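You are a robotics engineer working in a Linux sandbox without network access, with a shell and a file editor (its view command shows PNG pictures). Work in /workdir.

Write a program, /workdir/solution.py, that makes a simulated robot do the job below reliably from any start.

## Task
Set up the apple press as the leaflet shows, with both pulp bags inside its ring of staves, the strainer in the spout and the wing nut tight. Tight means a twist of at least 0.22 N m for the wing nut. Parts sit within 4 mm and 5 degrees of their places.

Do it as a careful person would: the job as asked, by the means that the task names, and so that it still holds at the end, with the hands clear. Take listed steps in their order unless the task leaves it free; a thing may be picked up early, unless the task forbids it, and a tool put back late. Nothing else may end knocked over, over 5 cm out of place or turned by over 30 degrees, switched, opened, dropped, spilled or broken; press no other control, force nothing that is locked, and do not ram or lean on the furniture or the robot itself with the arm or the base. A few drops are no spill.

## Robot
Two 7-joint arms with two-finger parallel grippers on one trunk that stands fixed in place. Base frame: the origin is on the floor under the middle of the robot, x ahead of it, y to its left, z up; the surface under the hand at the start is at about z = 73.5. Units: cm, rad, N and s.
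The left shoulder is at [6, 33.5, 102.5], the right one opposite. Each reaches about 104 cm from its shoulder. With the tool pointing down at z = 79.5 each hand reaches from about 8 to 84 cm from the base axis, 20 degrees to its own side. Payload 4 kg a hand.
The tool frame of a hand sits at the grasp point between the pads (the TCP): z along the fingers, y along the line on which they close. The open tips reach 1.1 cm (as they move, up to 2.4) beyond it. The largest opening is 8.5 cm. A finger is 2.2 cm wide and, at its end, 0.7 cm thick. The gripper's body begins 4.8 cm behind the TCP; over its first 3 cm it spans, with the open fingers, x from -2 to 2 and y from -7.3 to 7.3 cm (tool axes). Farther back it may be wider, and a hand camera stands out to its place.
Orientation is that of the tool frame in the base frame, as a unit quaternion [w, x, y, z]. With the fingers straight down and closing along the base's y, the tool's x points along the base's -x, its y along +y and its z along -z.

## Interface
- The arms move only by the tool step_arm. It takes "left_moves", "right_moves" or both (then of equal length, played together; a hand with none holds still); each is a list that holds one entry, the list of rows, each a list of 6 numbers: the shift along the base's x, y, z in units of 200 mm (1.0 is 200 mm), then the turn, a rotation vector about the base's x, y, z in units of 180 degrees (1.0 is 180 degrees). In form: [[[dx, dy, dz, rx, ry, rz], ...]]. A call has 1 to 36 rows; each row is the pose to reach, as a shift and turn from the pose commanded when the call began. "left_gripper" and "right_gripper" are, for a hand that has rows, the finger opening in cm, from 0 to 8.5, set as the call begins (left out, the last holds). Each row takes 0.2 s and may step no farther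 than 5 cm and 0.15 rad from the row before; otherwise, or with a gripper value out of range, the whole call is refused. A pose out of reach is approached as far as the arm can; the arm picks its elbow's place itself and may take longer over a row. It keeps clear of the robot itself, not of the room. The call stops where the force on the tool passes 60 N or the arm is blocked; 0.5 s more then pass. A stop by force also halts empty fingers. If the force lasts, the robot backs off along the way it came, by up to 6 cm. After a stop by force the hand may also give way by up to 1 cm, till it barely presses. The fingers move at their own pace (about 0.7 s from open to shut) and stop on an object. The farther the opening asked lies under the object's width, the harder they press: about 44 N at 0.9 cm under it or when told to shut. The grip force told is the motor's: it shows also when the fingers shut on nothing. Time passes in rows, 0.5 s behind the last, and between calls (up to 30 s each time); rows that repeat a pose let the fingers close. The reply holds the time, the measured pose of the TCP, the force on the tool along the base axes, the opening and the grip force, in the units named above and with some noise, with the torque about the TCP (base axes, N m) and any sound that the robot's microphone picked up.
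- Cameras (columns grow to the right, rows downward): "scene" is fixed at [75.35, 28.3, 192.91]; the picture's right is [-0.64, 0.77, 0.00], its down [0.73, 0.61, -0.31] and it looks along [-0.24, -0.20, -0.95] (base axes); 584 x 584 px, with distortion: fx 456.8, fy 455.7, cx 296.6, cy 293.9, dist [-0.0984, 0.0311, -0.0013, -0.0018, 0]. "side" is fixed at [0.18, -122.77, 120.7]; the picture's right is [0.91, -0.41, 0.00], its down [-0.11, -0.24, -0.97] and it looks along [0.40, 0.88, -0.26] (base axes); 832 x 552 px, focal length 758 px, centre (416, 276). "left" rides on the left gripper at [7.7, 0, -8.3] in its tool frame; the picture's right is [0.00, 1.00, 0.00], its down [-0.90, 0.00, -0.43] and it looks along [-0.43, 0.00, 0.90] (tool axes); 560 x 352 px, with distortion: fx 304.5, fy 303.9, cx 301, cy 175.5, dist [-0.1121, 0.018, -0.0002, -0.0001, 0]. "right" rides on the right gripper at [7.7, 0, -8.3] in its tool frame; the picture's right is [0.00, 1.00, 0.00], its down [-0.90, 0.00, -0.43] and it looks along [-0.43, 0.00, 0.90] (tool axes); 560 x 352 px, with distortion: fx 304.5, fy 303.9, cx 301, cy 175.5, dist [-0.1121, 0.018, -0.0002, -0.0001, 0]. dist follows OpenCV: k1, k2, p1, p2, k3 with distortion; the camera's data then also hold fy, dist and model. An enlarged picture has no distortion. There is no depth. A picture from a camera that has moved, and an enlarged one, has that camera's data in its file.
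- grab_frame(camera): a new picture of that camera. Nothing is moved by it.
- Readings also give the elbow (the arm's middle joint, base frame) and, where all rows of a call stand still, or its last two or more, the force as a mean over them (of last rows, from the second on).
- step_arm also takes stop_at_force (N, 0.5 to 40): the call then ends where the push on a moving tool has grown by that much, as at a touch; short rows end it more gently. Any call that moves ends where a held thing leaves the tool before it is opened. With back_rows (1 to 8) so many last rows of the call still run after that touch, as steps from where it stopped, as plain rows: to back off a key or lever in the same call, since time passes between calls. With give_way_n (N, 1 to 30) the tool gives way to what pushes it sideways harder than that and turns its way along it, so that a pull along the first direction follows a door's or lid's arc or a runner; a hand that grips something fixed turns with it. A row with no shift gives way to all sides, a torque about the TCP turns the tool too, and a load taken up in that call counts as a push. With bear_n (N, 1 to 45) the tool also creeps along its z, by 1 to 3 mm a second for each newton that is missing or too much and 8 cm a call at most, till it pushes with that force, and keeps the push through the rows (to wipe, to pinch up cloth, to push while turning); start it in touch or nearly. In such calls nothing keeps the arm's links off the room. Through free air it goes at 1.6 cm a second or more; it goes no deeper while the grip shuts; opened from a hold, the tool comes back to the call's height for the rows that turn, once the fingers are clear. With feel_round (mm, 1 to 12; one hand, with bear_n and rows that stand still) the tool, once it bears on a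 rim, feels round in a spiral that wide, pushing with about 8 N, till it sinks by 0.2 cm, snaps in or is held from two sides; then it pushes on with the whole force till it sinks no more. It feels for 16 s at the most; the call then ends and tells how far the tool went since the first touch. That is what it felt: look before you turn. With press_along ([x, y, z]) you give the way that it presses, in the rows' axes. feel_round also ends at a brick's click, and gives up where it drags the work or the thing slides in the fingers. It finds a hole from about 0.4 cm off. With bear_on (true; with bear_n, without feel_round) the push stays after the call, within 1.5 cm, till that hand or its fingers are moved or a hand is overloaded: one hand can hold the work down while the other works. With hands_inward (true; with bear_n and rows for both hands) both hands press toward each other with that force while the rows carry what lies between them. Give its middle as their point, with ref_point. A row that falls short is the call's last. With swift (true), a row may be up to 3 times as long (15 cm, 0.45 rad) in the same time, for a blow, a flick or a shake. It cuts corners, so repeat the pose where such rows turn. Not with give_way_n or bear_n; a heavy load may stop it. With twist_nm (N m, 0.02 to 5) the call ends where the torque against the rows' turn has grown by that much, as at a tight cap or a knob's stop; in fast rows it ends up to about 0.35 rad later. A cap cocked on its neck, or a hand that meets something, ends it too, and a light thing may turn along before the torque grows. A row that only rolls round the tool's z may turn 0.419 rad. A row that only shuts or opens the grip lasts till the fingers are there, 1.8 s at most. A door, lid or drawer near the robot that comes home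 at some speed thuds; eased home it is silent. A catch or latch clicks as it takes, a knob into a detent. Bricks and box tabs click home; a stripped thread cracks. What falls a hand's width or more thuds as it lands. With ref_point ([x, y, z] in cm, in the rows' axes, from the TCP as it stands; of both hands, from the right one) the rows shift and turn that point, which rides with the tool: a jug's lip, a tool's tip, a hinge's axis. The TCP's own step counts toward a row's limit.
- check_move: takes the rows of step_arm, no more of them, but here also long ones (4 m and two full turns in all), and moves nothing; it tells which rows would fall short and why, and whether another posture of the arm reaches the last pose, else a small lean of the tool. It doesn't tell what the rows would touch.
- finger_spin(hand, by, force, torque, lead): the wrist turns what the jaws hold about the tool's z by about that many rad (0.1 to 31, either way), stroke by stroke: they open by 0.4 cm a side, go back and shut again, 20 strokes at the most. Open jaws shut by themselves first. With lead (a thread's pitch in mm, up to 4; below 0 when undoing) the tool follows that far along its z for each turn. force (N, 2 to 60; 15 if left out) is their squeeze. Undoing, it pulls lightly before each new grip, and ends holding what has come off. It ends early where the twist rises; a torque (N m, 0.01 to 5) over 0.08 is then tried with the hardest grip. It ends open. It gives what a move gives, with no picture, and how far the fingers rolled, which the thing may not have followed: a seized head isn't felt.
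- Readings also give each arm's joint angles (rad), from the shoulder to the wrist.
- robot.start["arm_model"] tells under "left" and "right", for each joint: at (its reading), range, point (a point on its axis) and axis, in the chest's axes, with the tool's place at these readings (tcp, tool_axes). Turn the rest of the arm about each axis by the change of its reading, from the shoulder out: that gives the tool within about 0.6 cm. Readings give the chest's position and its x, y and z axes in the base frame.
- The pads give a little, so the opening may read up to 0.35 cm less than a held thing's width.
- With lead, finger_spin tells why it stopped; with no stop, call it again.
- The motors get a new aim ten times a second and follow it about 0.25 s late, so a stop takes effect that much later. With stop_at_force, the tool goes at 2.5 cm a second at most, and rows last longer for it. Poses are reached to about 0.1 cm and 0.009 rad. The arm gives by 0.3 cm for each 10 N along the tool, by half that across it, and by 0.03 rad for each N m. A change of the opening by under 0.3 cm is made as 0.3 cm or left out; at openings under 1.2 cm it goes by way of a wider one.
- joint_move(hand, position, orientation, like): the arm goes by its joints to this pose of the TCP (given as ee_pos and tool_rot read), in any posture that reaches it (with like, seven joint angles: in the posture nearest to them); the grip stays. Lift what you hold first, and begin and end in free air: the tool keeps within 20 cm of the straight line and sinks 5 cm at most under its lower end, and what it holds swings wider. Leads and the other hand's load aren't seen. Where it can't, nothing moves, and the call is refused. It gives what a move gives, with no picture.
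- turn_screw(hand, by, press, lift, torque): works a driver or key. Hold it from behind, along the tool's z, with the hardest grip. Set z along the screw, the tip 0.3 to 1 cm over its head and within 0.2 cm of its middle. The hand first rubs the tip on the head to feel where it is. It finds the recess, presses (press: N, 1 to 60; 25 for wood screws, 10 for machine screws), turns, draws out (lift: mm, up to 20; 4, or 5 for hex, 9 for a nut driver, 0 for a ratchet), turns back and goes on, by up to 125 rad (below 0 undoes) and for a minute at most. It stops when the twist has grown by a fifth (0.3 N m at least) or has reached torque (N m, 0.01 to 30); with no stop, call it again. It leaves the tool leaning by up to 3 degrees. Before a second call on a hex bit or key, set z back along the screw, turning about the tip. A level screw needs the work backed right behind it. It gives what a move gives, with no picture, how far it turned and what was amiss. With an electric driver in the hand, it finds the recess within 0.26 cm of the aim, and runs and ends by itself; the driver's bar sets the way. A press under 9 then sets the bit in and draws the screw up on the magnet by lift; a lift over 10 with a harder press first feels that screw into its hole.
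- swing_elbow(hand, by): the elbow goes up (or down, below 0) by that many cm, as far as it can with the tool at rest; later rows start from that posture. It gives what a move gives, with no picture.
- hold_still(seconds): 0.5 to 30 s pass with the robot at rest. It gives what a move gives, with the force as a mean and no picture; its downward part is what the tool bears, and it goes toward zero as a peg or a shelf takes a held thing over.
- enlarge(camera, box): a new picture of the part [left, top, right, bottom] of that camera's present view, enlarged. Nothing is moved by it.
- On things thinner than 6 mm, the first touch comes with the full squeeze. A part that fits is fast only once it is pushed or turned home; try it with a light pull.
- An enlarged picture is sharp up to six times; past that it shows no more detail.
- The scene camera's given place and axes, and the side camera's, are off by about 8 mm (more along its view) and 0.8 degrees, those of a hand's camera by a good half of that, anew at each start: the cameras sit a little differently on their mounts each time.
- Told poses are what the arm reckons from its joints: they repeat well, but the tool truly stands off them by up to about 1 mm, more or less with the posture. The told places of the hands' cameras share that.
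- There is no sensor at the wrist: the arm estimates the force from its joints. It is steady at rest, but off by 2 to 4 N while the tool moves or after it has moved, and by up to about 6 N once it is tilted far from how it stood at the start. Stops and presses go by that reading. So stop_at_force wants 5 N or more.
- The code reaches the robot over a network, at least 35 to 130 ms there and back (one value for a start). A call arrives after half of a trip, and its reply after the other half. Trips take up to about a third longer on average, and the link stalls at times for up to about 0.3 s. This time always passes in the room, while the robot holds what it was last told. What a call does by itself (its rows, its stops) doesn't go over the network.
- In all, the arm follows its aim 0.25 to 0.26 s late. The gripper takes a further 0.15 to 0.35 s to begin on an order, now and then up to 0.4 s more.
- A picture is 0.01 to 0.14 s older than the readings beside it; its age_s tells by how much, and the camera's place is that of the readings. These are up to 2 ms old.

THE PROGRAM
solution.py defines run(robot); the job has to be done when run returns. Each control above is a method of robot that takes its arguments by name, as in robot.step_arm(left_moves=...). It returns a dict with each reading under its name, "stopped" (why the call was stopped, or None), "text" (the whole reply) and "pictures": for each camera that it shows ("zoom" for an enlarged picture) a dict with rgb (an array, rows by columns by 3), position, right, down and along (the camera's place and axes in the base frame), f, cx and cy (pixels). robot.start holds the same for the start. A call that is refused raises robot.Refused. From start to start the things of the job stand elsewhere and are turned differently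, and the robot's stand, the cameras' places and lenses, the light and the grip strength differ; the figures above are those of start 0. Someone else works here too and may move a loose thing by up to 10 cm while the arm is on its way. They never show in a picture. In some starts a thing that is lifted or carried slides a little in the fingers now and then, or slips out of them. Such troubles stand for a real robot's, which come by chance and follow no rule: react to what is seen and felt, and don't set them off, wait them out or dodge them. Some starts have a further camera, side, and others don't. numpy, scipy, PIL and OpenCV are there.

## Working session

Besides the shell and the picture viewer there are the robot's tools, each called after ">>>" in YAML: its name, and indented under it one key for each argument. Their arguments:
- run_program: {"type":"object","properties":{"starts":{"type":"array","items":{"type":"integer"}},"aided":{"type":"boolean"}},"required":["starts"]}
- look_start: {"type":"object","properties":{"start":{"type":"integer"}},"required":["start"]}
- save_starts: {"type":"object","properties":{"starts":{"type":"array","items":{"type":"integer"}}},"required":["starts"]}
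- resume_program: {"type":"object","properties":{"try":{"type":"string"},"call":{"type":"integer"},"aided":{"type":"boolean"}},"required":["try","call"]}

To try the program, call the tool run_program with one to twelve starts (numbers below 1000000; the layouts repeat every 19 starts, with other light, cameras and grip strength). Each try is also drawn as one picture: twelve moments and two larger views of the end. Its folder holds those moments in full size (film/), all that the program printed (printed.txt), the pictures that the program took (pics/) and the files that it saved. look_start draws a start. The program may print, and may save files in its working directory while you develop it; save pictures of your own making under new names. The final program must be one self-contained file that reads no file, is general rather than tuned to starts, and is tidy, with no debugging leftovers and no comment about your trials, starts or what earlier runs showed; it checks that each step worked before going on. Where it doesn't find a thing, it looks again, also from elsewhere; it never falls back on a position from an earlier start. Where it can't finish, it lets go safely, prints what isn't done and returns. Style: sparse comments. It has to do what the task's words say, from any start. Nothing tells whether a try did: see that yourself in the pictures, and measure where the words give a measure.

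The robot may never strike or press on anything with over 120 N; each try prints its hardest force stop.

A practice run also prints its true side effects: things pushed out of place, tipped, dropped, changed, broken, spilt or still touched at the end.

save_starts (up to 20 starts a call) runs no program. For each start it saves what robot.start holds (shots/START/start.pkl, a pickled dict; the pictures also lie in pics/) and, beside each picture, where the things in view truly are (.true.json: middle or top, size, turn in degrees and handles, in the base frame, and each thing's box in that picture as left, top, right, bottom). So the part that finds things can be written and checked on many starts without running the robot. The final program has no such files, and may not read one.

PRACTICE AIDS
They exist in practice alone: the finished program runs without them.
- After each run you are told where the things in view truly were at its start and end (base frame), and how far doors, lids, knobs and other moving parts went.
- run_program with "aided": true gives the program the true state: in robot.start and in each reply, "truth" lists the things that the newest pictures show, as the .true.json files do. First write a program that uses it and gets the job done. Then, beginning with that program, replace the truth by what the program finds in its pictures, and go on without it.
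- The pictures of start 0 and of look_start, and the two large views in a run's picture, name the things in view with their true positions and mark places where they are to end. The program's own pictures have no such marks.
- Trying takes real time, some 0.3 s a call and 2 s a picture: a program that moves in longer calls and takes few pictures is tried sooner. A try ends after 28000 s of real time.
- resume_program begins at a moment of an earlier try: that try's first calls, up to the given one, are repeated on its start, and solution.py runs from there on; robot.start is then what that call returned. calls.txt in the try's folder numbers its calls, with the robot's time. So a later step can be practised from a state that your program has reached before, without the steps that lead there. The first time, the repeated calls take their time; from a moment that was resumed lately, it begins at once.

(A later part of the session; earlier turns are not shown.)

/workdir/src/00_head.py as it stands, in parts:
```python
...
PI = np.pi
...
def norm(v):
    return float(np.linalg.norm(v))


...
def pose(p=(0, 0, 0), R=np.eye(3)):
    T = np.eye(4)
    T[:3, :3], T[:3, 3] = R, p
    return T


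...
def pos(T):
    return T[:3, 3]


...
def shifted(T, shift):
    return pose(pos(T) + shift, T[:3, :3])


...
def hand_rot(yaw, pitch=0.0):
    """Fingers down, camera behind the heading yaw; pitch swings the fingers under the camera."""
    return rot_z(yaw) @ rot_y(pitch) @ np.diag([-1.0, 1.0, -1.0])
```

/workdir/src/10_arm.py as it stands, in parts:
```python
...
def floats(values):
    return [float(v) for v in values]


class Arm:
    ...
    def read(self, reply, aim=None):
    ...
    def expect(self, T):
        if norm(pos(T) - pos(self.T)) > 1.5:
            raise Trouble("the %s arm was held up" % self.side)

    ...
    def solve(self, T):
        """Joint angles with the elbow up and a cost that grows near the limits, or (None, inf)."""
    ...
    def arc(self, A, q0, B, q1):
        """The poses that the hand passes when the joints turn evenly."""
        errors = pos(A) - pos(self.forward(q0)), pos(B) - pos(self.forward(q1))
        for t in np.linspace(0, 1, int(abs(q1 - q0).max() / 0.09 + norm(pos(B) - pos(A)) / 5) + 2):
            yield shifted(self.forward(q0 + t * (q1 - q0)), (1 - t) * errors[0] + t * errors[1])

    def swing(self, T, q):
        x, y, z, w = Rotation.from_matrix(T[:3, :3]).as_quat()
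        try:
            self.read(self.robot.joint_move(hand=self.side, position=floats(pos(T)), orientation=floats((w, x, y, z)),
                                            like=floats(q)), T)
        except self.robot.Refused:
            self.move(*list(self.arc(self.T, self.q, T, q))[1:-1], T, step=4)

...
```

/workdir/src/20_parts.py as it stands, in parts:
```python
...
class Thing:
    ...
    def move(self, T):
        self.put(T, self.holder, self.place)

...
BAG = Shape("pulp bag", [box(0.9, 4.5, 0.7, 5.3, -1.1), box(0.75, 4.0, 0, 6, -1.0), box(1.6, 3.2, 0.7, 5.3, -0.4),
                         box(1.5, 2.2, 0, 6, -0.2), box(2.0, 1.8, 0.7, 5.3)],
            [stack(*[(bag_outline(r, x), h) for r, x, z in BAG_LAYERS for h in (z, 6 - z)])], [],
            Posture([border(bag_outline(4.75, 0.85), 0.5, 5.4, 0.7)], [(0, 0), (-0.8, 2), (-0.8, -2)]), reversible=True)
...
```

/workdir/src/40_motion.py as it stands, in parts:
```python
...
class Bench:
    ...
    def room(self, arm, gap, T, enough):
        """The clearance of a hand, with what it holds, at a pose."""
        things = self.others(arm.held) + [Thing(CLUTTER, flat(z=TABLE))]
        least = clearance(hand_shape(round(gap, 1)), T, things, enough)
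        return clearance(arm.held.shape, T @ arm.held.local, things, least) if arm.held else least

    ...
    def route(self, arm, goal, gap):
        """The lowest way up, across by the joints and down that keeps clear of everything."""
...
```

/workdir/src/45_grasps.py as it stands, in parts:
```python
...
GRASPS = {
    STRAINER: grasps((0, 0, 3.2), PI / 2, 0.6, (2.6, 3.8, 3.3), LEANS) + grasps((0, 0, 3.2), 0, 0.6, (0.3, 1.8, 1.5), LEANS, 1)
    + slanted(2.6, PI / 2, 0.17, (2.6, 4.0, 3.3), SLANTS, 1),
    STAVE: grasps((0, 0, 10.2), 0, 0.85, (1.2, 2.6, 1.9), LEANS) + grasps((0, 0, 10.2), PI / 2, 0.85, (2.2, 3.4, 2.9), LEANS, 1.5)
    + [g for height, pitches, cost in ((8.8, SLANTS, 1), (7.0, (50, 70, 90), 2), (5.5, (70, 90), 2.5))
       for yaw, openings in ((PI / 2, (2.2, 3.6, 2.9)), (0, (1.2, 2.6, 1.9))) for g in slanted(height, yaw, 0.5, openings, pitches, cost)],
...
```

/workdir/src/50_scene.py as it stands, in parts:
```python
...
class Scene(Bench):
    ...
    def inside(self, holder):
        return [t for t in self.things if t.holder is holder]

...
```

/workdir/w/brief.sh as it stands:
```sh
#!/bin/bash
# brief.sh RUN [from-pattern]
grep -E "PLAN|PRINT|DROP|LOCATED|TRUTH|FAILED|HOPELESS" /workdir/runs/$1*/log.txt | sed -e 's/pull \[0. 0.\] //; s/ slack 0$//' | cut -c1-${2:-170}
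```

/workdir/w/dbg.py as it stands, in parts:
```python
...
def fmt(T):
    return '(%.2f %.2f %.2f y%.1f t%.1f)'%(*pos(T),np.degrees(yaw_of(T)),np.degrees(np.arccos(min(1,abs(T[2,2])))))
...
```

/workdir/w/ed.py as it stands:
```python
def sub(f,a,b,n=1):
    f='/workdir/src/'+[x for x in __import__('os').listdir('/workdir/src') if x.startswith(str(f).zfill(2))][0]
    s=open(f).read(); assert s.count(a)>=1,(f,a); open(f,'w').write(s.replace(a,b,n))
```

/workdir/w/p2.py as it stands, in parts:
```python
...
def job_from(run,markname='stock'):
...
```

View /workdir/runs/022_start50/film.png

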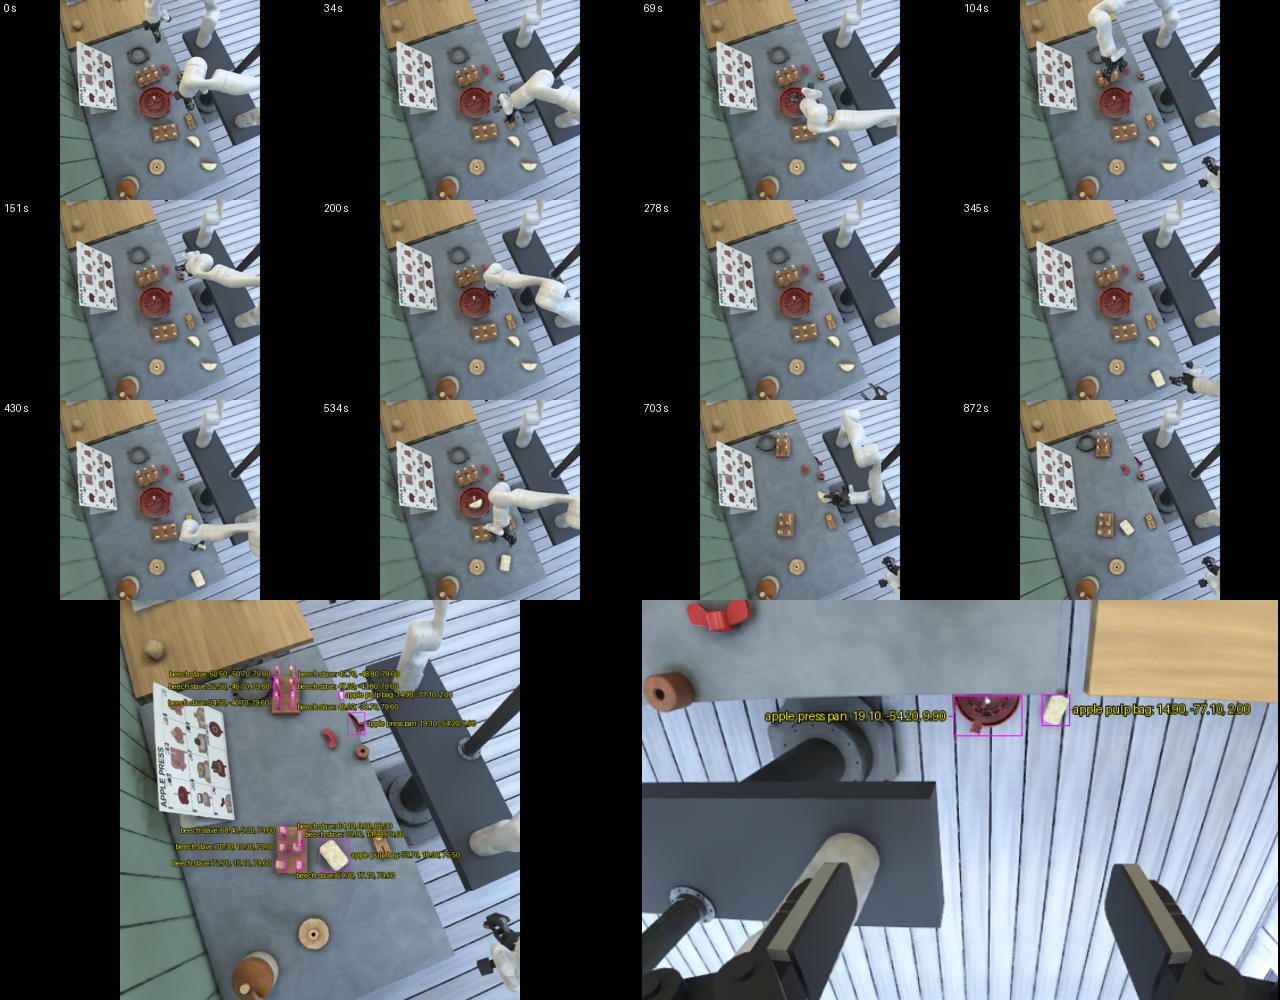

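```bash
cd /workdir && sed -n '/^\[209\] PLAN/,/^\[222\]/p' runs/022_start50/log.txt | cut -c1-330; sed -n '/^\[235\] PLAN/,/^\[256\]/p' runs/022_start50/log.txt | grep -v " fit " | cut -c1-260; sed -n '209,214p' runs/022_start50/calls.txt | cut -c1-500; ls runs/022_start50/film
```

```text
[209] PLAN pulp bag right cost 5.1 w 6.0 g 93 table (51.39 40.85 76.02 y58.6 t58.0) pull [0. 0.] -> table (37.03 6.63 79.44 y-121.3 t65.7) slack 0
[210]   join l   t586 [ 30.02  53.98 109.99] g 8.53 F [-0.2 -0.4 -0.1] M [ 0.08 -0.41 -0.13]  
[211]   step r 2 {'right_gripper': 7.6} t587 [ 30.01 -54.02 110.  ] g 7.65 F [-0.3 -0.7 -1. ] M [0.21 0.02 0.25]  
[212]   join r   t596 [51.42 40.88 85.98] g 7.65 F [ 0.3 -0.3  0.7] M [0.18 0.12 0.24]  
[213]   step r 5  t598 [51.41 40.85 81.05] g 7.65 F [ 0.6 -0.2  0.2] M [0.   0.17 0.2 ]  
[214] fit pulp bag pics [73] (55.63 41.73 75.50 y57.2 t90.0) moved [0.2  0.02 0.  ] [0.   0.   0.47] sup 0.94
[215]   step r 4 {'stop_at_force': 9} t600 [51.62 40.83 76.  ] g 7.65 F [ 1.3 -0.3  1.3] M [-0.1   0.24  0.36]  
[216]   step r 2 {'right_gripper': 4.5} t602 [51.59 40.84 76.04] g 6.0 F [ 0.9 -0.5  1.8] M [-0.04  0.2   0.38]  
[217]   step r 6  t604 [51.59 40.79 81.01] g 4.52 F [0.3 0.1 0.7] M [-0.04  0.1   0.15] stopped in row 6 (right hand): the held thing left the tool; the commanded pose is now the measured one ['stopped in row 6 (right hand): the held thing left the tool; the commanded pose is now the measured one']
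[217] PRINT Trouble: the pulp bag slipped out of the fingers
[217] MARK l217
[217] LOCATE pulp bag (55.62 41.68 80.47 y58.0 t90.0)
[218]   step r 5  t606 [51.58 40.83 85.97] g 4.52 F [ 0.  -0.6 -0.3] M [ 0.27 -0.05  0.2 ]  
[219]   join r   t614 [ 30.17 -54.01 109.14] g 4.6 F [  0.    0.4 -33. ] M [ 0.44 -2.16  0.03]  
[220]   join l   t617 [ 49.87  44.45 103.65] g 8.53 F [ 0.2 -0.2 -2. ] M [ 0.07 -0.33  0.14]  ['heard: thud, thud, thud, thud']
[222]   join l   t621 [ 57.07  34.65 102.17] g 8.53 F [-0.3  1.6  0.4] M [-0.19  0.01 -0.16]  ['heard: thud']
[235] PLAN pulp bag right cost 5.2 w 6.0 g 83 table (51.34 40.44 76.02 y59.8 t58.0) pull [0. 0.] -> table (37.03 6.63 79.44 y-121.3 t65.7) slack 0
[236]   join l   t667 [ 30.    54.01 110.  ] g 8.53 F [ 1.5  0.4 -1.5] M [-0.05  0.09 -0.21]  
[237]   step r 2 {'right_gripper': 7.6} t669 [ 29.99 -53.99 110.01] g 7.65 F [-0.2 -0.7 -1.7] M [0.23 0.01 0.18]  
[238]   join r   t677 [51.31 40.48 88.45] g 7.65 F [ 1.8 -0.1 -0.9] M [0.28 0.06 0.48]  
[239]   step r 7  t679 [51.33 40.39 80.98] g 7.65 F [ 0.8 -0.4  0.1] M [0.18 0.09 0.37]  
[241]   step r 4 {'stop_at_force': 9} t682 [51.46 40.44 76.  ] g 7.65 F [ 0.6 -1.   0.8] M [0.08 0.1  0.35]  
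[242]   step r 2  t683 [51.47 40.43 76.02] g 7.65 F [ 0.5 -0.7  0.3] M [0.07 0.05 0.22]  
[243]   step r 2 {'right_gripper': 4.5} t685 [51.43 40.43 76.04] g 6.0 F [-0.3 -1.6  1.1] M [0.1  0.05 0.28]  
[244]   step r 6  t687 [51.39 40.45 80.98] g 6.0 F [ 1.2 -0.1 -2.9] M [0.19 0.11 0.38]  
[245]   step r 13  t690 [51.42 40.44 96.02] g 6.0 F [ 0.1  0.4 -2.3] M [ 0.03 -0.09  0.14]  
[246] joint_move REFUSED it found no way there; nothing moved
[247]   step r 36  t698 [39.77 14.54 91.47] g 6.0 F [ 1.9 -1.6 -2.3] M [0.15 0.29 0.24]  
[248]   step r 9  t700 [36.99  6.62 96.97] g 6.0 F [ 2.1 -0.1 -2. ] M [0.1  0.31 0.07]  
[249]   step r 11  t703 [37.01  6.67 84.43] g 6.0 F [ 1.2 -1.7 -1.5] M [0.11 0.13 0.45]  
[250] HOLD pulp bag pic 83 [0.67 0.84 0.61 0.23] (dz-0.11 x0.04 p0.4 y-0.2) SLID(dz-0.16 x0.03 p-0.9 y0.8)
[251]   step r 5 {'stop_at_force': 9} t706 [36.84  6.89 81.61] g 6.0 F [ 1.2 -0.8 -2.1] M [0.08 0.05 0.48]  
[252]   step r 30 {'stop_at_force': 7} t713 [36.79  6.96 79.51] g 6.0 F [ 1.6 -2.4 -1. ] M [-0.04  0.08  0.42] stopped in row 29 (right hand): the force on the tool changed by as much as was asked; the commanded pose now lies on the row's line, as far along as
[252] LOWERED pulp bag short -0.05 offset [0. 0. 0.]
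[253]   step r 2 {'right_gripper': 6.8} t714 [36.77  6.87 79.51] g 6.84 F [ 1.8 -2.5 -1.3] M [0.   0.05 0.39]  
[254]   step r 6  t716 [32.27  8.97 79.45] g 6.84 F [ 2.1 -1.6 -0.6] M [0.17 0.11 0.26]  
[256]   step r 13  t720 [32.2   8.99 94.54] g 6.84 F [ 1.4 -2.  -1.2] M [0.02 0.08 0.3 ]  
209 585.5 s joint_move
210 587.1 s step_arm
211 595.9 s joint_move
212 597.5 s step_arm
213 597.7 s enlarge
214 600.5 s step_arm
00_0s.png
01_34s.png
02_69s.png
03_104s.png
04_151s.png
05_200s.png
06_278s.png
07_345s.png
08_430s.png
09_534s.png
10_703s.png
11_872s.png
```

```bash
cd /workdir/w && cat > p4.py <<'E'
from p2 import *
P=builtins.print
j=job_from('022_start50','l217'); a=j.right
bag=j.lost[0]; T=shifted(bag.T@GRASPS[BAG][93].tool,[0,0,0]); P(fmt(T))
a.T=a.aim=T; a.q=a.solve(T)[0]; a.gap=4.52; P(a.q,a.solve(T)[1])
goal=pose((30,-54,110),hand_rot(PI))
up,down,q=j.route(a,goal,4.52); P([fmt(u) for u in up],len(down),q)
q0=a.solve(up[-1])[0]; P(q0)
for T in a.arc(up[-1],q0,down[-1],q): P(fmt(T),'%.1f'%j.room(a,4.52,T,20),end=' | ')
P([ (t.shape.name,pos(t.T).round(0)) for t in j.inside(None)])
E
python p4.py; ls ../runs/022_start50/pics | head -5; head -c 1500 ../runs/022_start50/printed.txt
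```

```text
(51.59 40.79 80.99 y59.1 t58.0)
[ 0.62  1.35 -0.93  1.19  2.34  0.51 -1.56] 0.5718072477063765
['(51.59 40.79 80.99 y59.1 t58.0)', '(51.59 40.79 83.49 y59.1 t58.0)', '(51.59 40.79 85.99 y59.1 t58.0)'] 1 [-1.99  0.38 -1.76  1.67  0.37  1.55  0.21]
[ 0.6   1.27 -0.96  1.2   2.18  0.51 -1.43]
(51.59 40.79 85.99 y59.1 t58.0) 7.0 | (55.00 38.23 87.12 y56.3 t57.8) 4.5 | (58.20 35.49 88.22 y53.6 t57.4) 3.6 | (61.20 32.60 89.28 y50.9 t57.0) 4.0 | (63.98 29.58 90.30 y48.4 t56.6) 4.9 | (66.54 26.43 91.29 y45.9 t56.1) 6.0 | (68.87 23.19 92.24 y43.5 t55.5) 6.9 | (70.97 19.86 93.16 y41.3 t54.9) 7.6 | (72.84 16.47 94.05 y39.0 t54.2) 9.5 | (74.48 13.02 94.91 y36.9 t53.4) 9.6 | (75.88 9.55 95.74 y34.9 t52.7) 9.5 | (77.05 6.06 96.54 y32.9 t51.9) 9.8 | (78.00 2.58 97.32 y31.0 t51.0) 10.9 | (78.73 -0.89 98.06 y29.2 t50.1) 12.3 | (79.24 -4.33 98.78 y27.4 t49.2) 11.4 | (79.54 -7.73 99.47 y25.8 t48.2) 11.0 | (79.64 -11.07 100.13 y24.2 t47.2) 10.9 | (79.54 -14.34 100.77 y22.7 t46.2) 10.8 | (79.25 -17.53 101.39 y21.2 t45.1) 10.7 | (78.79 -20.64 101.98 y19.8 t44.1) 10.9 | (78.16 -23.64 102.55 y18.5 t43.0) 11.2 | (77.36 -26.54 103.09 y17.2 t41.8) 11.7 | (76.42 -29.33 103.61 y16.0 t40.7) 12.3 | (75.34 -31.99 104.11 y14.8 t39.5) 13.0 | (74.13 -34.53 104.58 y13.7 t38.3) 13.9 | (72.80 -36.94 105.03 y12.7 t37.1) 14.9 | (71.36 -39.21 105.46 y11.7 t35.8) 15.9 | (69.82 -41.34 105.86 y10.8 t34.5) 17.1 | (68.20 -43.33 106.24 y9.9 t33.3) 18.4 | (66.49 -45.18 106.60 y9.0 t31.9) 19.8 | (64.72 -46.88 106.94 y8.2 t30.6) 20.0 | (62.90 -48.44 107.26 y7.5 t29.2) 20.0 | (61.02 -49.85 107.55 y6.7 t27.9) 20.0 | (59.11 -51.12 107.83 y6.1 t26.4) 20.0 | (57.16 -52.25 108.08 y5.4 t25.0) 20.0 | (55.20 -53.23 108.31 y4.8 t23.6) 20.0 | (53.23 -54.07 108.53 y4.3 t22.1) 20.0 | (51.25 -54.78 108.72 y3.7 t20.6) 20.0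 | (49.28 -55.35 108.90 y3.2 t19.0) 20.0 | (47.32 -55.79 109.06 y2.8 t17.4) 20.0 | (45.39 -56.10 109.20 y2.3 t15.8) 20.0 | (43.48 -56.30 109.33 y1.9 t14.2) 20.0 | (41.61 -56.37 109.45 y1.6 t12.5) 20.0 | (39.78 -56.33 109.55 y1.3 t10.9) 20.0 | (37.99 -56.18 109.64 y1.0 t9.1) 20.0 | (36.26 -55.93 109.73 y0.7 t7.4) 20.0 | (34.60 -55.58 109.80 y0.5 t5.6) 20.0 | (32.99 -55.13 109.87 y0.3 t3.8) 20.0 | (31.46 -54.61 109.94 y0.1 t1.9) 20.0 | (30.00 -54.00 110.00 y0.0 t0.0) 20.0 | [('pan', array([57., -0., 74.])), ('leaflet', array([ 79., -27.,  74.])), ('rack', array([58., 20., 74.])), ('rack', array([ 55., -20.,  74.])), ('plate', array([71., 39., 74.])), ('tray', array([39., 20., 74.])), ('wing nut', array([ 39., -22.,  75.])), ('pulp bag', array([56., 42., 80.])), ('hoop', array([ 55., -41.,  74.])), ('block', array([ 32., -12.,  74.]))]
000_left.json
000_left.png
000_right.json
000_right.png
000_scene.json
[305] HOPELESS there is no way to bring the pulp bag to its place
[306] drops pulp  pulp * pulp  pulp * pulp * seated 3 tight False
```

```bash
cd /workdir/w && python - <<'E'
from ed import sub
sub(10,'''    def swing(self, T, q):
        x, y, z, w = Rotation.from_matrix(T[:3, :3]).as_quat()
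        try:
            self.read(self.robot.joint_move(hand=self.side, position=floats(pos(T)), orientation=floats((w, x, y, z)),
                                            like=floats(q)), T)
        except self.robot.Refused:
            self.move(*list(self.arc(self.T, self.q, T, q))[1:-1], T, step=4)
''','''    def swing(self, goal, q):
        """Follows the arc in legs so nearly straight that the robot does not pick another way."""
        poses = list(self.arc(self.T, self.q, goal, q))[:-1] + [goal]
        joints, points = np.linspace(self.q, q, len(poses)), np.array([pos(T) for T in poses])
        bulge = np.linalg.norm((points - np.linspace(points[0], points[-1], len(poses))) * [1, 1, 2.5], axis=1).max()
        for leg in np.array_split(np.arange(1, len(poses)), int(np.sqrt(bulge / 11)) + 1):
            T = poses[leg[-1]]
            x, y, z, w = Rotation.from_matrix(T[:3, :3]).as_quat()
            try:
                self.read(self.robot.joint_move(hand=self.side, position=floats(pos(T)), orientation=floats((w, x, y, z)),
                                                like=floats(joints[leg[-1]])), T)
            except self.robot.Refused:
                self.move(*[poses[i] for i in leg], step=4)
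            self.expect(T)
''')
sub(40,'''        arm.swing(down[0], q)
        arm.expect(down[0])
''','''        arm.swing(down[0], q)
''')
E
cd ..; for s in 51 52 55; do echo == $s; w/brief.sh 022_start$s 140 | grep -v "TRUTH.*err 0.[01]"; done
```

```text
== 51
[60] PLAN strainer left cost 0.0 w 2.6 g 0 tray (43.33 30.53 78.88 y-26.1 t0.0) -> pan (53.63 14.10 83.48 y177.9 t0.0)
[69] DROP strainer swing (44.65 29.32 81.70 y49.6 t0.2)
[69] PRINT Trouble: the strainer dropped swing
[110] LOCATED strainer (52.23 12.99 82.17 y77.2 t87.1) [54.13 12.95 82.08] table
[110] TRUTH strainer [48.  40.5 73.6] err 29.47
[110] PRINT HOPELESS there is no way to bring the strainer to its place
[110] PLAN pulp bag left cost 1.6 w 3.9 g 29 table (43.07 59.56 79.82 y165.0 t20.0) -> pan (62.74 10.91 84.82 y177.9 t20.0)
[118] DROP pulp bag up (45.71 58.82 82.25 y-105.1 t0.0)
[118] PRINT Trouble: the pulp bag dropped up
[135] LOCATED pulp bag (43.87 59.15 73.50 y-100.6 t0.0) [43.87 59.15 76.5 ] table
[135] PLAN pulp bag left cost 1.7 w 3.9 g 41 table (41.13 59.67 79.82 y-10.6 t20.0) -> pan (62.74 10.91 84.82 y-2.1 t20.0)
[151] PLAN pulp bag left cost 1.6 w 3.9 g 5 table (46.09 48.09 79.82 y-120.8 t20.0) -> pan (62.95 16.60 84.82 y-2.1 t20.0)
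[161] DROP pulp bag up (44.60 45.61 86.06 y-30.9 t0.1)
[161] PRINT Trouble: the pulp bag dropped up
[178] LOCATED pulp bag (46.33 49.07 73.50 y-47.1 t0.0) [46.33 49.07 76.5 ] table
[178] PLAN pulp bag left cost 1.6 w 3.9 g 17 table (48.37 50.96 79.82 y42.9 t20.0) -> pan (62.95 16.60 84.82 y177.9 t20.0)
[197] PLAN stave right cost 1.4 w 1.2 g 5 rack (70.29 -6.30 85.66 y162.3 t30.0) -> pan (71.13 11.13 90.06 y-107.1 t30.0)
[209] DROP stave up (70.83 -6.42 84.10 y-17.7 t0.2)
[209] PRINT Trouble: the stave dropped up
[226] LOCATED stave (70.92 -6.46 74.01 y160.9 t0.4) [70.91 -6.42 79.51] rack
[226] PLAN stave right cost 1.1 w 1.2 g 6 rack (70.15 -6.13 85.57 y-18.9 t30.3) -> pan (71.13 11.13 90.06 y72.9 t30.0)
[242] PLAN stave left cost 1.4 w 1.2 g 4 rack (70.51 31.79 85.78 y11.4 t20.0) -> pan (69.32 8.89 90.18 y42.9 t20.0)
[254] DROP stave swing (72.02 23.07 96.06 y-156.5 t1.4)
[254] PRINT Trouble: the stave dropped swing
[271] LOCATED stave (58.34 25.69 74.57 y-105.7 t90.0) [63.67 24.29 74.57] table
[271] PLAN stave left cost 1.1 w 1.2 g 3 rack (69.49 36.89 85.78 y-168.6 t20.0) -> pan (69.32 8.89 90.18 y-137.1 t20.0)
[282] DROP stave swing (71.19 12.72 95.56 y38.9 t2.1)
[282] PRINT Trouble: the stave dropped swing
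[301] LOCATED stave (83.32 4.37 75.05 y176.2 t90.0) [83.67  9.86 75.05] table
[301] TRUTH stave [71.3 11.9 84. ] err 15.41
[301] PLAN stave left cost 1.6 w 1.2 g 5 rack (68.71 -11.25 85.66 y162.3 t30.0) -> pan (69.13 8.72 90.06 y-137.1 t30.0)
[311] DROP stave up (69.36 -11.50 84.07 y-17.7 t0.1)
[311] PRINT Trouble: the stave dropped up
[328] LOCATED stave (69.44 -11.51 74.12 y165.8 t0.1) [ 69.44 -11.5   79.62] rack
[328] PLAN stave left cost 1.6 w 1.2 g 6 rack (68.68 -11.29 85.68 y-14.1 t30.0) -> pan (69.13 8.72 90.06 y42.9 t30.0)
[344] PLAN stave left cost 1.2 w 1.2 g 4 rack (65.38 -4.73 85.78 y-17.7 t20.0) -> pan (71.36 15.51 90.18 y-77.1 t20.0)
[355] DROP stave swing (68.76 5.72 95.68 y133.3 t4.4)
[355] PRINT Trouble: the stave dropped swing
[372] LOCATED stave (68.82 5.02 79.23 y103.0 t31.0) [67.82  7.68 83.94] table
[372] PLAN stave right cost 7.2 w 2.2 g 20 table (65.07 9.67 88.23 y39.2 t51.8) -> pan (63.31 6.12 89.14 y72.9 t40.0)
[389] PLAN stave left cost 1.5 w 1.2 g 4 rack (63.80 -9.68 85.78 y-17.7 t20.0) -> pan (71.36 15.51 90.18 y-77.1 t20.0)
[400] DROP stave swing (65.38 -6.30 93.68 y154.8 t2.5)
[400] PRINT Trouble: the stave dropped swing
[427] LOCATED stave (64.75 -8.27 75.90 y161.4 t0.2) [64.74 -8.27 81.4 ] table
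[427] PLAN stave left cost 1.5 w 1.2 g 3 table (64.21 -8.09 87.57 y161.4 t20.2) -> pan (71.36 15.51 90.18 y102.9 t20.0)
[458] PRINT Trouble: the pan does not take the stave
[480] LOCATED pan (65.70 13.60 73.50 y177.9 t0.0) [64.5  13.65 83.35] table
[480] PLAN stave left cost 1.7 w 1.2 g 5 table (63.85 -8.05 87.46 y161.7 t30.2) -> pan (71.38 15.70 90.06 y102.9 t30.0)
[511] PRINT Trouble: the pan does not take the stave
[538] LOCATED pan (65.69 13.63 73.50 y177.8 t0.0) [64.49 13.68 83.35] table
[538] PLAN stave left cost 1.7 w 1.2 g 6 table (63.79 -8.18 87.46 y-17.8 t30.2) -> pan (71.37 15.73 90.06 y-77.2 t30.0)
[566] PRINT Trouble: the pan does not take the stave
[586] LOCATED pan (65.72 13.62 73.50 y177.9 t0.0) [64.52 13.66 83.35] table
[586] PLAN stave left cost 2.0 w 1.2 g 2 table (64.34 -8.21 87.65 y-17.8 t10.2) -> pan (66.79 7.71 90.25 y12.9 t10.0)
[604] PRINT drops strai pulp  pulp  stave stave stave stave stave stave seated 7 tight False
== 52
[60] PLAN strainer left cost 0.8 w 2.6 g 2 tray (33.33 34.63 78.85 y178.1 t10.0) -> pan (39.26 14.47 83.45 y173.0 t10.0)
[69] DROP strainer up (33.00 34.54 83.92 y-91.7 t0.3)
[69] PRINT Trouble: the strainer dropped up
[106] LOCATED strainer (33.18 34.65 77.59 y88.9 t16.5) [33.72 34.61 75.77] table
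[106] TRUTH strainer [33.1 34.6 75.8] err 0.62
[106] PRINT HOPELESS there is no way to bring the strainer to its place
[106] PLAN pulp bag left cost 1.6 w 3.9 g 29 table (52.30 46.99 79.82 y-14.4 t20.0) -> pan (47.76 10.56 84.82 y173.0 t20.0)
[122] PLAN pulp bag left cost 1.6 w 3.9 g 5 table (35.35 50.87 79.82 y-121.9 t20.0) -> pan (48.45 16.22 84.82 y-7.0 t20.0)
[132] DROP pulp bag up (33.82 48.41 83.46 y-31.9 t0.2)
[132] PRINT Trouble: the pulp bag dropped up
[149] LOCATED pulp bag (34.93 51.06 73.50 y-46.0 t0.0) [34.93 51.06 76.5 ] table
[149] PLAN pulp bag left cost 1.6 w 3.9 g 17 table (36.93 53.00 79.82 y44.0 t20.0) -> pan (48.45 16.22 84.82 y173.0 t20.0)
[166] PLAN stave left cost 0.4 w 1.2 g 0 rack (56.00 -2.78 85.87 y0.8 t0.0) -> pan (56.43 10.81 90.27 y-112.0 t0.0)
[177] DROP stave swing (56.98 5.34 88.52 y114.1 t0.3)
[177] PRINT Trouble: the stave dropped swing
[194] LOCATED stave (63.29 3.73 74.10 y2.7 t90.0) [63.54 -1.77 74.1 ] table
[194] PLAN stave right cost 6.2 w 2.2 g 25 table (63.75 -6.26 76.23 y92.7 t30.0) -> pan (55.87 6.65 88.50 y-52.0 t60.0)
[219] PLAN stave right cost 0.5 w 1.2 g 2 rack (55.80 -7.98 85.85 y0.8 t10.0) -> pan (56.33 10.55 90.25 y68.0 t10.0)
[228] DROP stave up (55.90 -8.00 94.12 y-179.3 t0.1)
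[228] PRINT Trouble: the stave dropped up
[245] LOCATED stave (55.90 -7.98 74.08 y179.3 t0.1) [55.91 -7.98 79.58] rack
[245] PLAN stave right cost 0.5 w 1.2 g 1 rack (55.65 -7.98 85.82 y179.3 t9.9) -> pan (56.33 10.55 90.25 y-112.0 t10.0)
[263] PLAN stave left cost 0.7 w 1.2 g 0 rack (50.60 -2.85 85.87 y0.8 t0.0) -> pan (56.81 13.89 90.27 y-82.0 t0.0)
[274] DROP stave up (50.61 -2.80 89.13 y-178.9 t0.2)
[274] PRINT Trouble: the stave dropped up
[291] LOCATED stave (50.73 -2.90 73.98 y-179.1 t0.4) [50.7  -2.88 79.48] rack
[291] PLAN stave left cost 0.5 w 1.2 g 2 rack (50.93 -2.85 85.73 y-179.1 t9.7) -> pan (56.77 14.16 90.25 y-82.0 t10.0)
[307] PLAN stave left cost 0.4 w 1.2 g 0 rack (50.67 -8.05 85.87 y0.8 t0.0) -> pan (51.70 7.11 90.27 y8.0 t0.0)
[317] DROP stave swing (51.82 -2.35 94.26 y-176.4 t0.5)
[317] PRINT Trouble: the stave dropped swing
[334] LOCATED stave (50.03 -5.71 76.94 y-72.1 t89.9) [44.53 -5.65 76.95] table
[334] PLAN stave left cost 2.8 w 1.2 g 30 table (39.38 -5.61 78.86 y178.9 t49.9) -> pan (49.82 6.85 89.15 y8.0 t40.0)
[352] PRINT drops strai pulp  stave stave stave stave seated 7 tight False
== 55
[60] PLAN strainer left cost 0.1 w 2.6 g 0 tray (42.58 32.09 78.88 y-3.0 t0.0) -> pan (71.52 15.99 83.48 y-1.5 t0.0)
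[70] DROP strainer up (42.78 32.06 83.90 y87.1 t0.2)
[70] PRINT Trouble: the strainer dropped up
[87] LOCATED strainer (42.51 32.01 73.97 y85.8 t0.3) [42.51 32.02 75.87] tray
[87] PLAN strainer left cost 0.4 w 2.6 g 2 tray (42.82 32.02 78.92 y175.7 t10.0) -> pan (71.21 16.00 83.45 y-1.5 t10.0)
[102] PLAN pulp bag left cost 1.6 w 3.9 g 29 table (48.48 62.23 79.82 y-27.0 t20.0) -> pan (56.67 13.53 84.82 y178.5 t20.0)
[112] DROP pulp bag up (46.00 63.36 84.77 y63.1 t0.2)
[112] PRINT Trouble: the pulp bag dropped up
[129] LOCATED pulp bag (49.38 61.71 73.50 y81.4 t0.0) [49.38 61.71 76.5 ] table
[129] PLAN pulp bag left cost 1.6 w 3.9 g 41 table (52.13 61.30 79.82 y171.4 t20.0) -> pan (56.67 13.53 84.82 y-1.5 t20.0)
[145] PLAN pulp bag left cost 2.0 w 3.9 g 5 table (47.19 48.56 79.82 y16.9 t20.0) -> pan (56.82 19.22 84.82 y-1.5 t20.0)
[155] DROP pulp bag up (49.71 49.31 96.00 y106.9 t0.1)
[155] PRINT Trouble: the pulp bag dropped up
[172] LOCATED pulp bag (43.95 50.68 73.50 y82.9 t0.0) [43.95 50.68 76.5 ] table
[172] PLAN pulp bag left cost 2.4 w 3.9 g 4 table (41.38 51.00 79.88 y-7.1 t12.0) -> pan (57.01 19.22 84.88 y-1.5 t12.0)
[188] PLAN stave left cost 0.4 w 1.2 g 0 rack (65.31 39.28 85.87 y-7.4 t0.0) -> pan (65.28 14.60 90.27 y-106.5 t0.0)
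[205] PLAN stave left cost 0.4 w 1.2 g 2 rack (62.46 -3.26 85.85 y14.8 t10.0) -> pan (63.46 11.76 90.25 y43.5 t10.0)
[216] DROP stave swing (63.88 10.09 93.16 y-140.1 t0.4)
[216] PRINT Trouble: the stave dropped swing
[235] LOCATED stave (66.99 -5.40 74.10 y-6.4 t90.0) [67.61  0.07 74.1 ] table
[235] PLAN stave left cost 8.3 w 2.2 g 29 table (67.98 3.35 76.00 y-96.4 t0.0) -> pan (53.80 10.86 87.30 y-136.5 t90.0)
[247] PRINT Trouble: the pan has been moved
[269] LOCATED pan (59.57 16.31 73.50 y-1.7 t0.0) [60.77 16.27 83.35] table
[269] PLAN stave left cost 8.5 w 2.2 g 28 table (67.96 3.55 76.00 y82.9 t0.0) -> pan (53.83 10.89 87.30 y43.3 t90.0)
[281] PRINT Trouble: the pan has been moved
[304] LOCATED pan (59.49 16.27 73.50 y-1.7 t0.0) [60.69 16.24 83.35] table
[304] PLAN stave left cost 9.3 w 2.2 g 53 table (67.70 1.04 76.23 y-98.4 t20.0) -> pan (53.58 10.70 84.82 y-136.7 t70.0)
[316] PRINT Trouble: the pan has been moved
[337] LOCATED pan (59.54 16.28 73.50 y-1.6 t0.0) [60.74 16.25 83.35] table
[337] PLAN stave left cost 9.7 w 2.2 g 44 table (67.81 1.71 76.00 y81.1 t0.0) -> pan (53.80 10.86 85.50 y43.4 t90.0)
[353] PLAN stave left cost 0.4 w 1.2 g 2 rack (64.37 34.15 85.85 y-7.4 t10.0) -> pan (63.46 11.73 90.25 y43.4 t10.0)
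[370] PLAN stave left cost 0.5 w 1.2 g 0 rack (59.96 39.97 85.87 y-7.4 t0.0) -> pan (65.37 17.67 90.27 y103.4 t0.0)
[381] DROP stave swing (62.48 33.89 94.01 y-151.8 t1.2)
[381] PRINT Trouble: the stave dropped swing
[398] LOCATED stave (62.24 34.92 75.82 y-158.0 t0.6) [62.21 34.97 81.32] table
[398] PLAN stave left cost 0.7 w 1.2 g 2 table (61.93 34.92 87.56 y22.1 t10.0) -> pan (65.31 17.93 90.25 y-76.6 t10.0)
[416] PRINT drops strai pulp  pulp  stave stave seated 7 tight False
```

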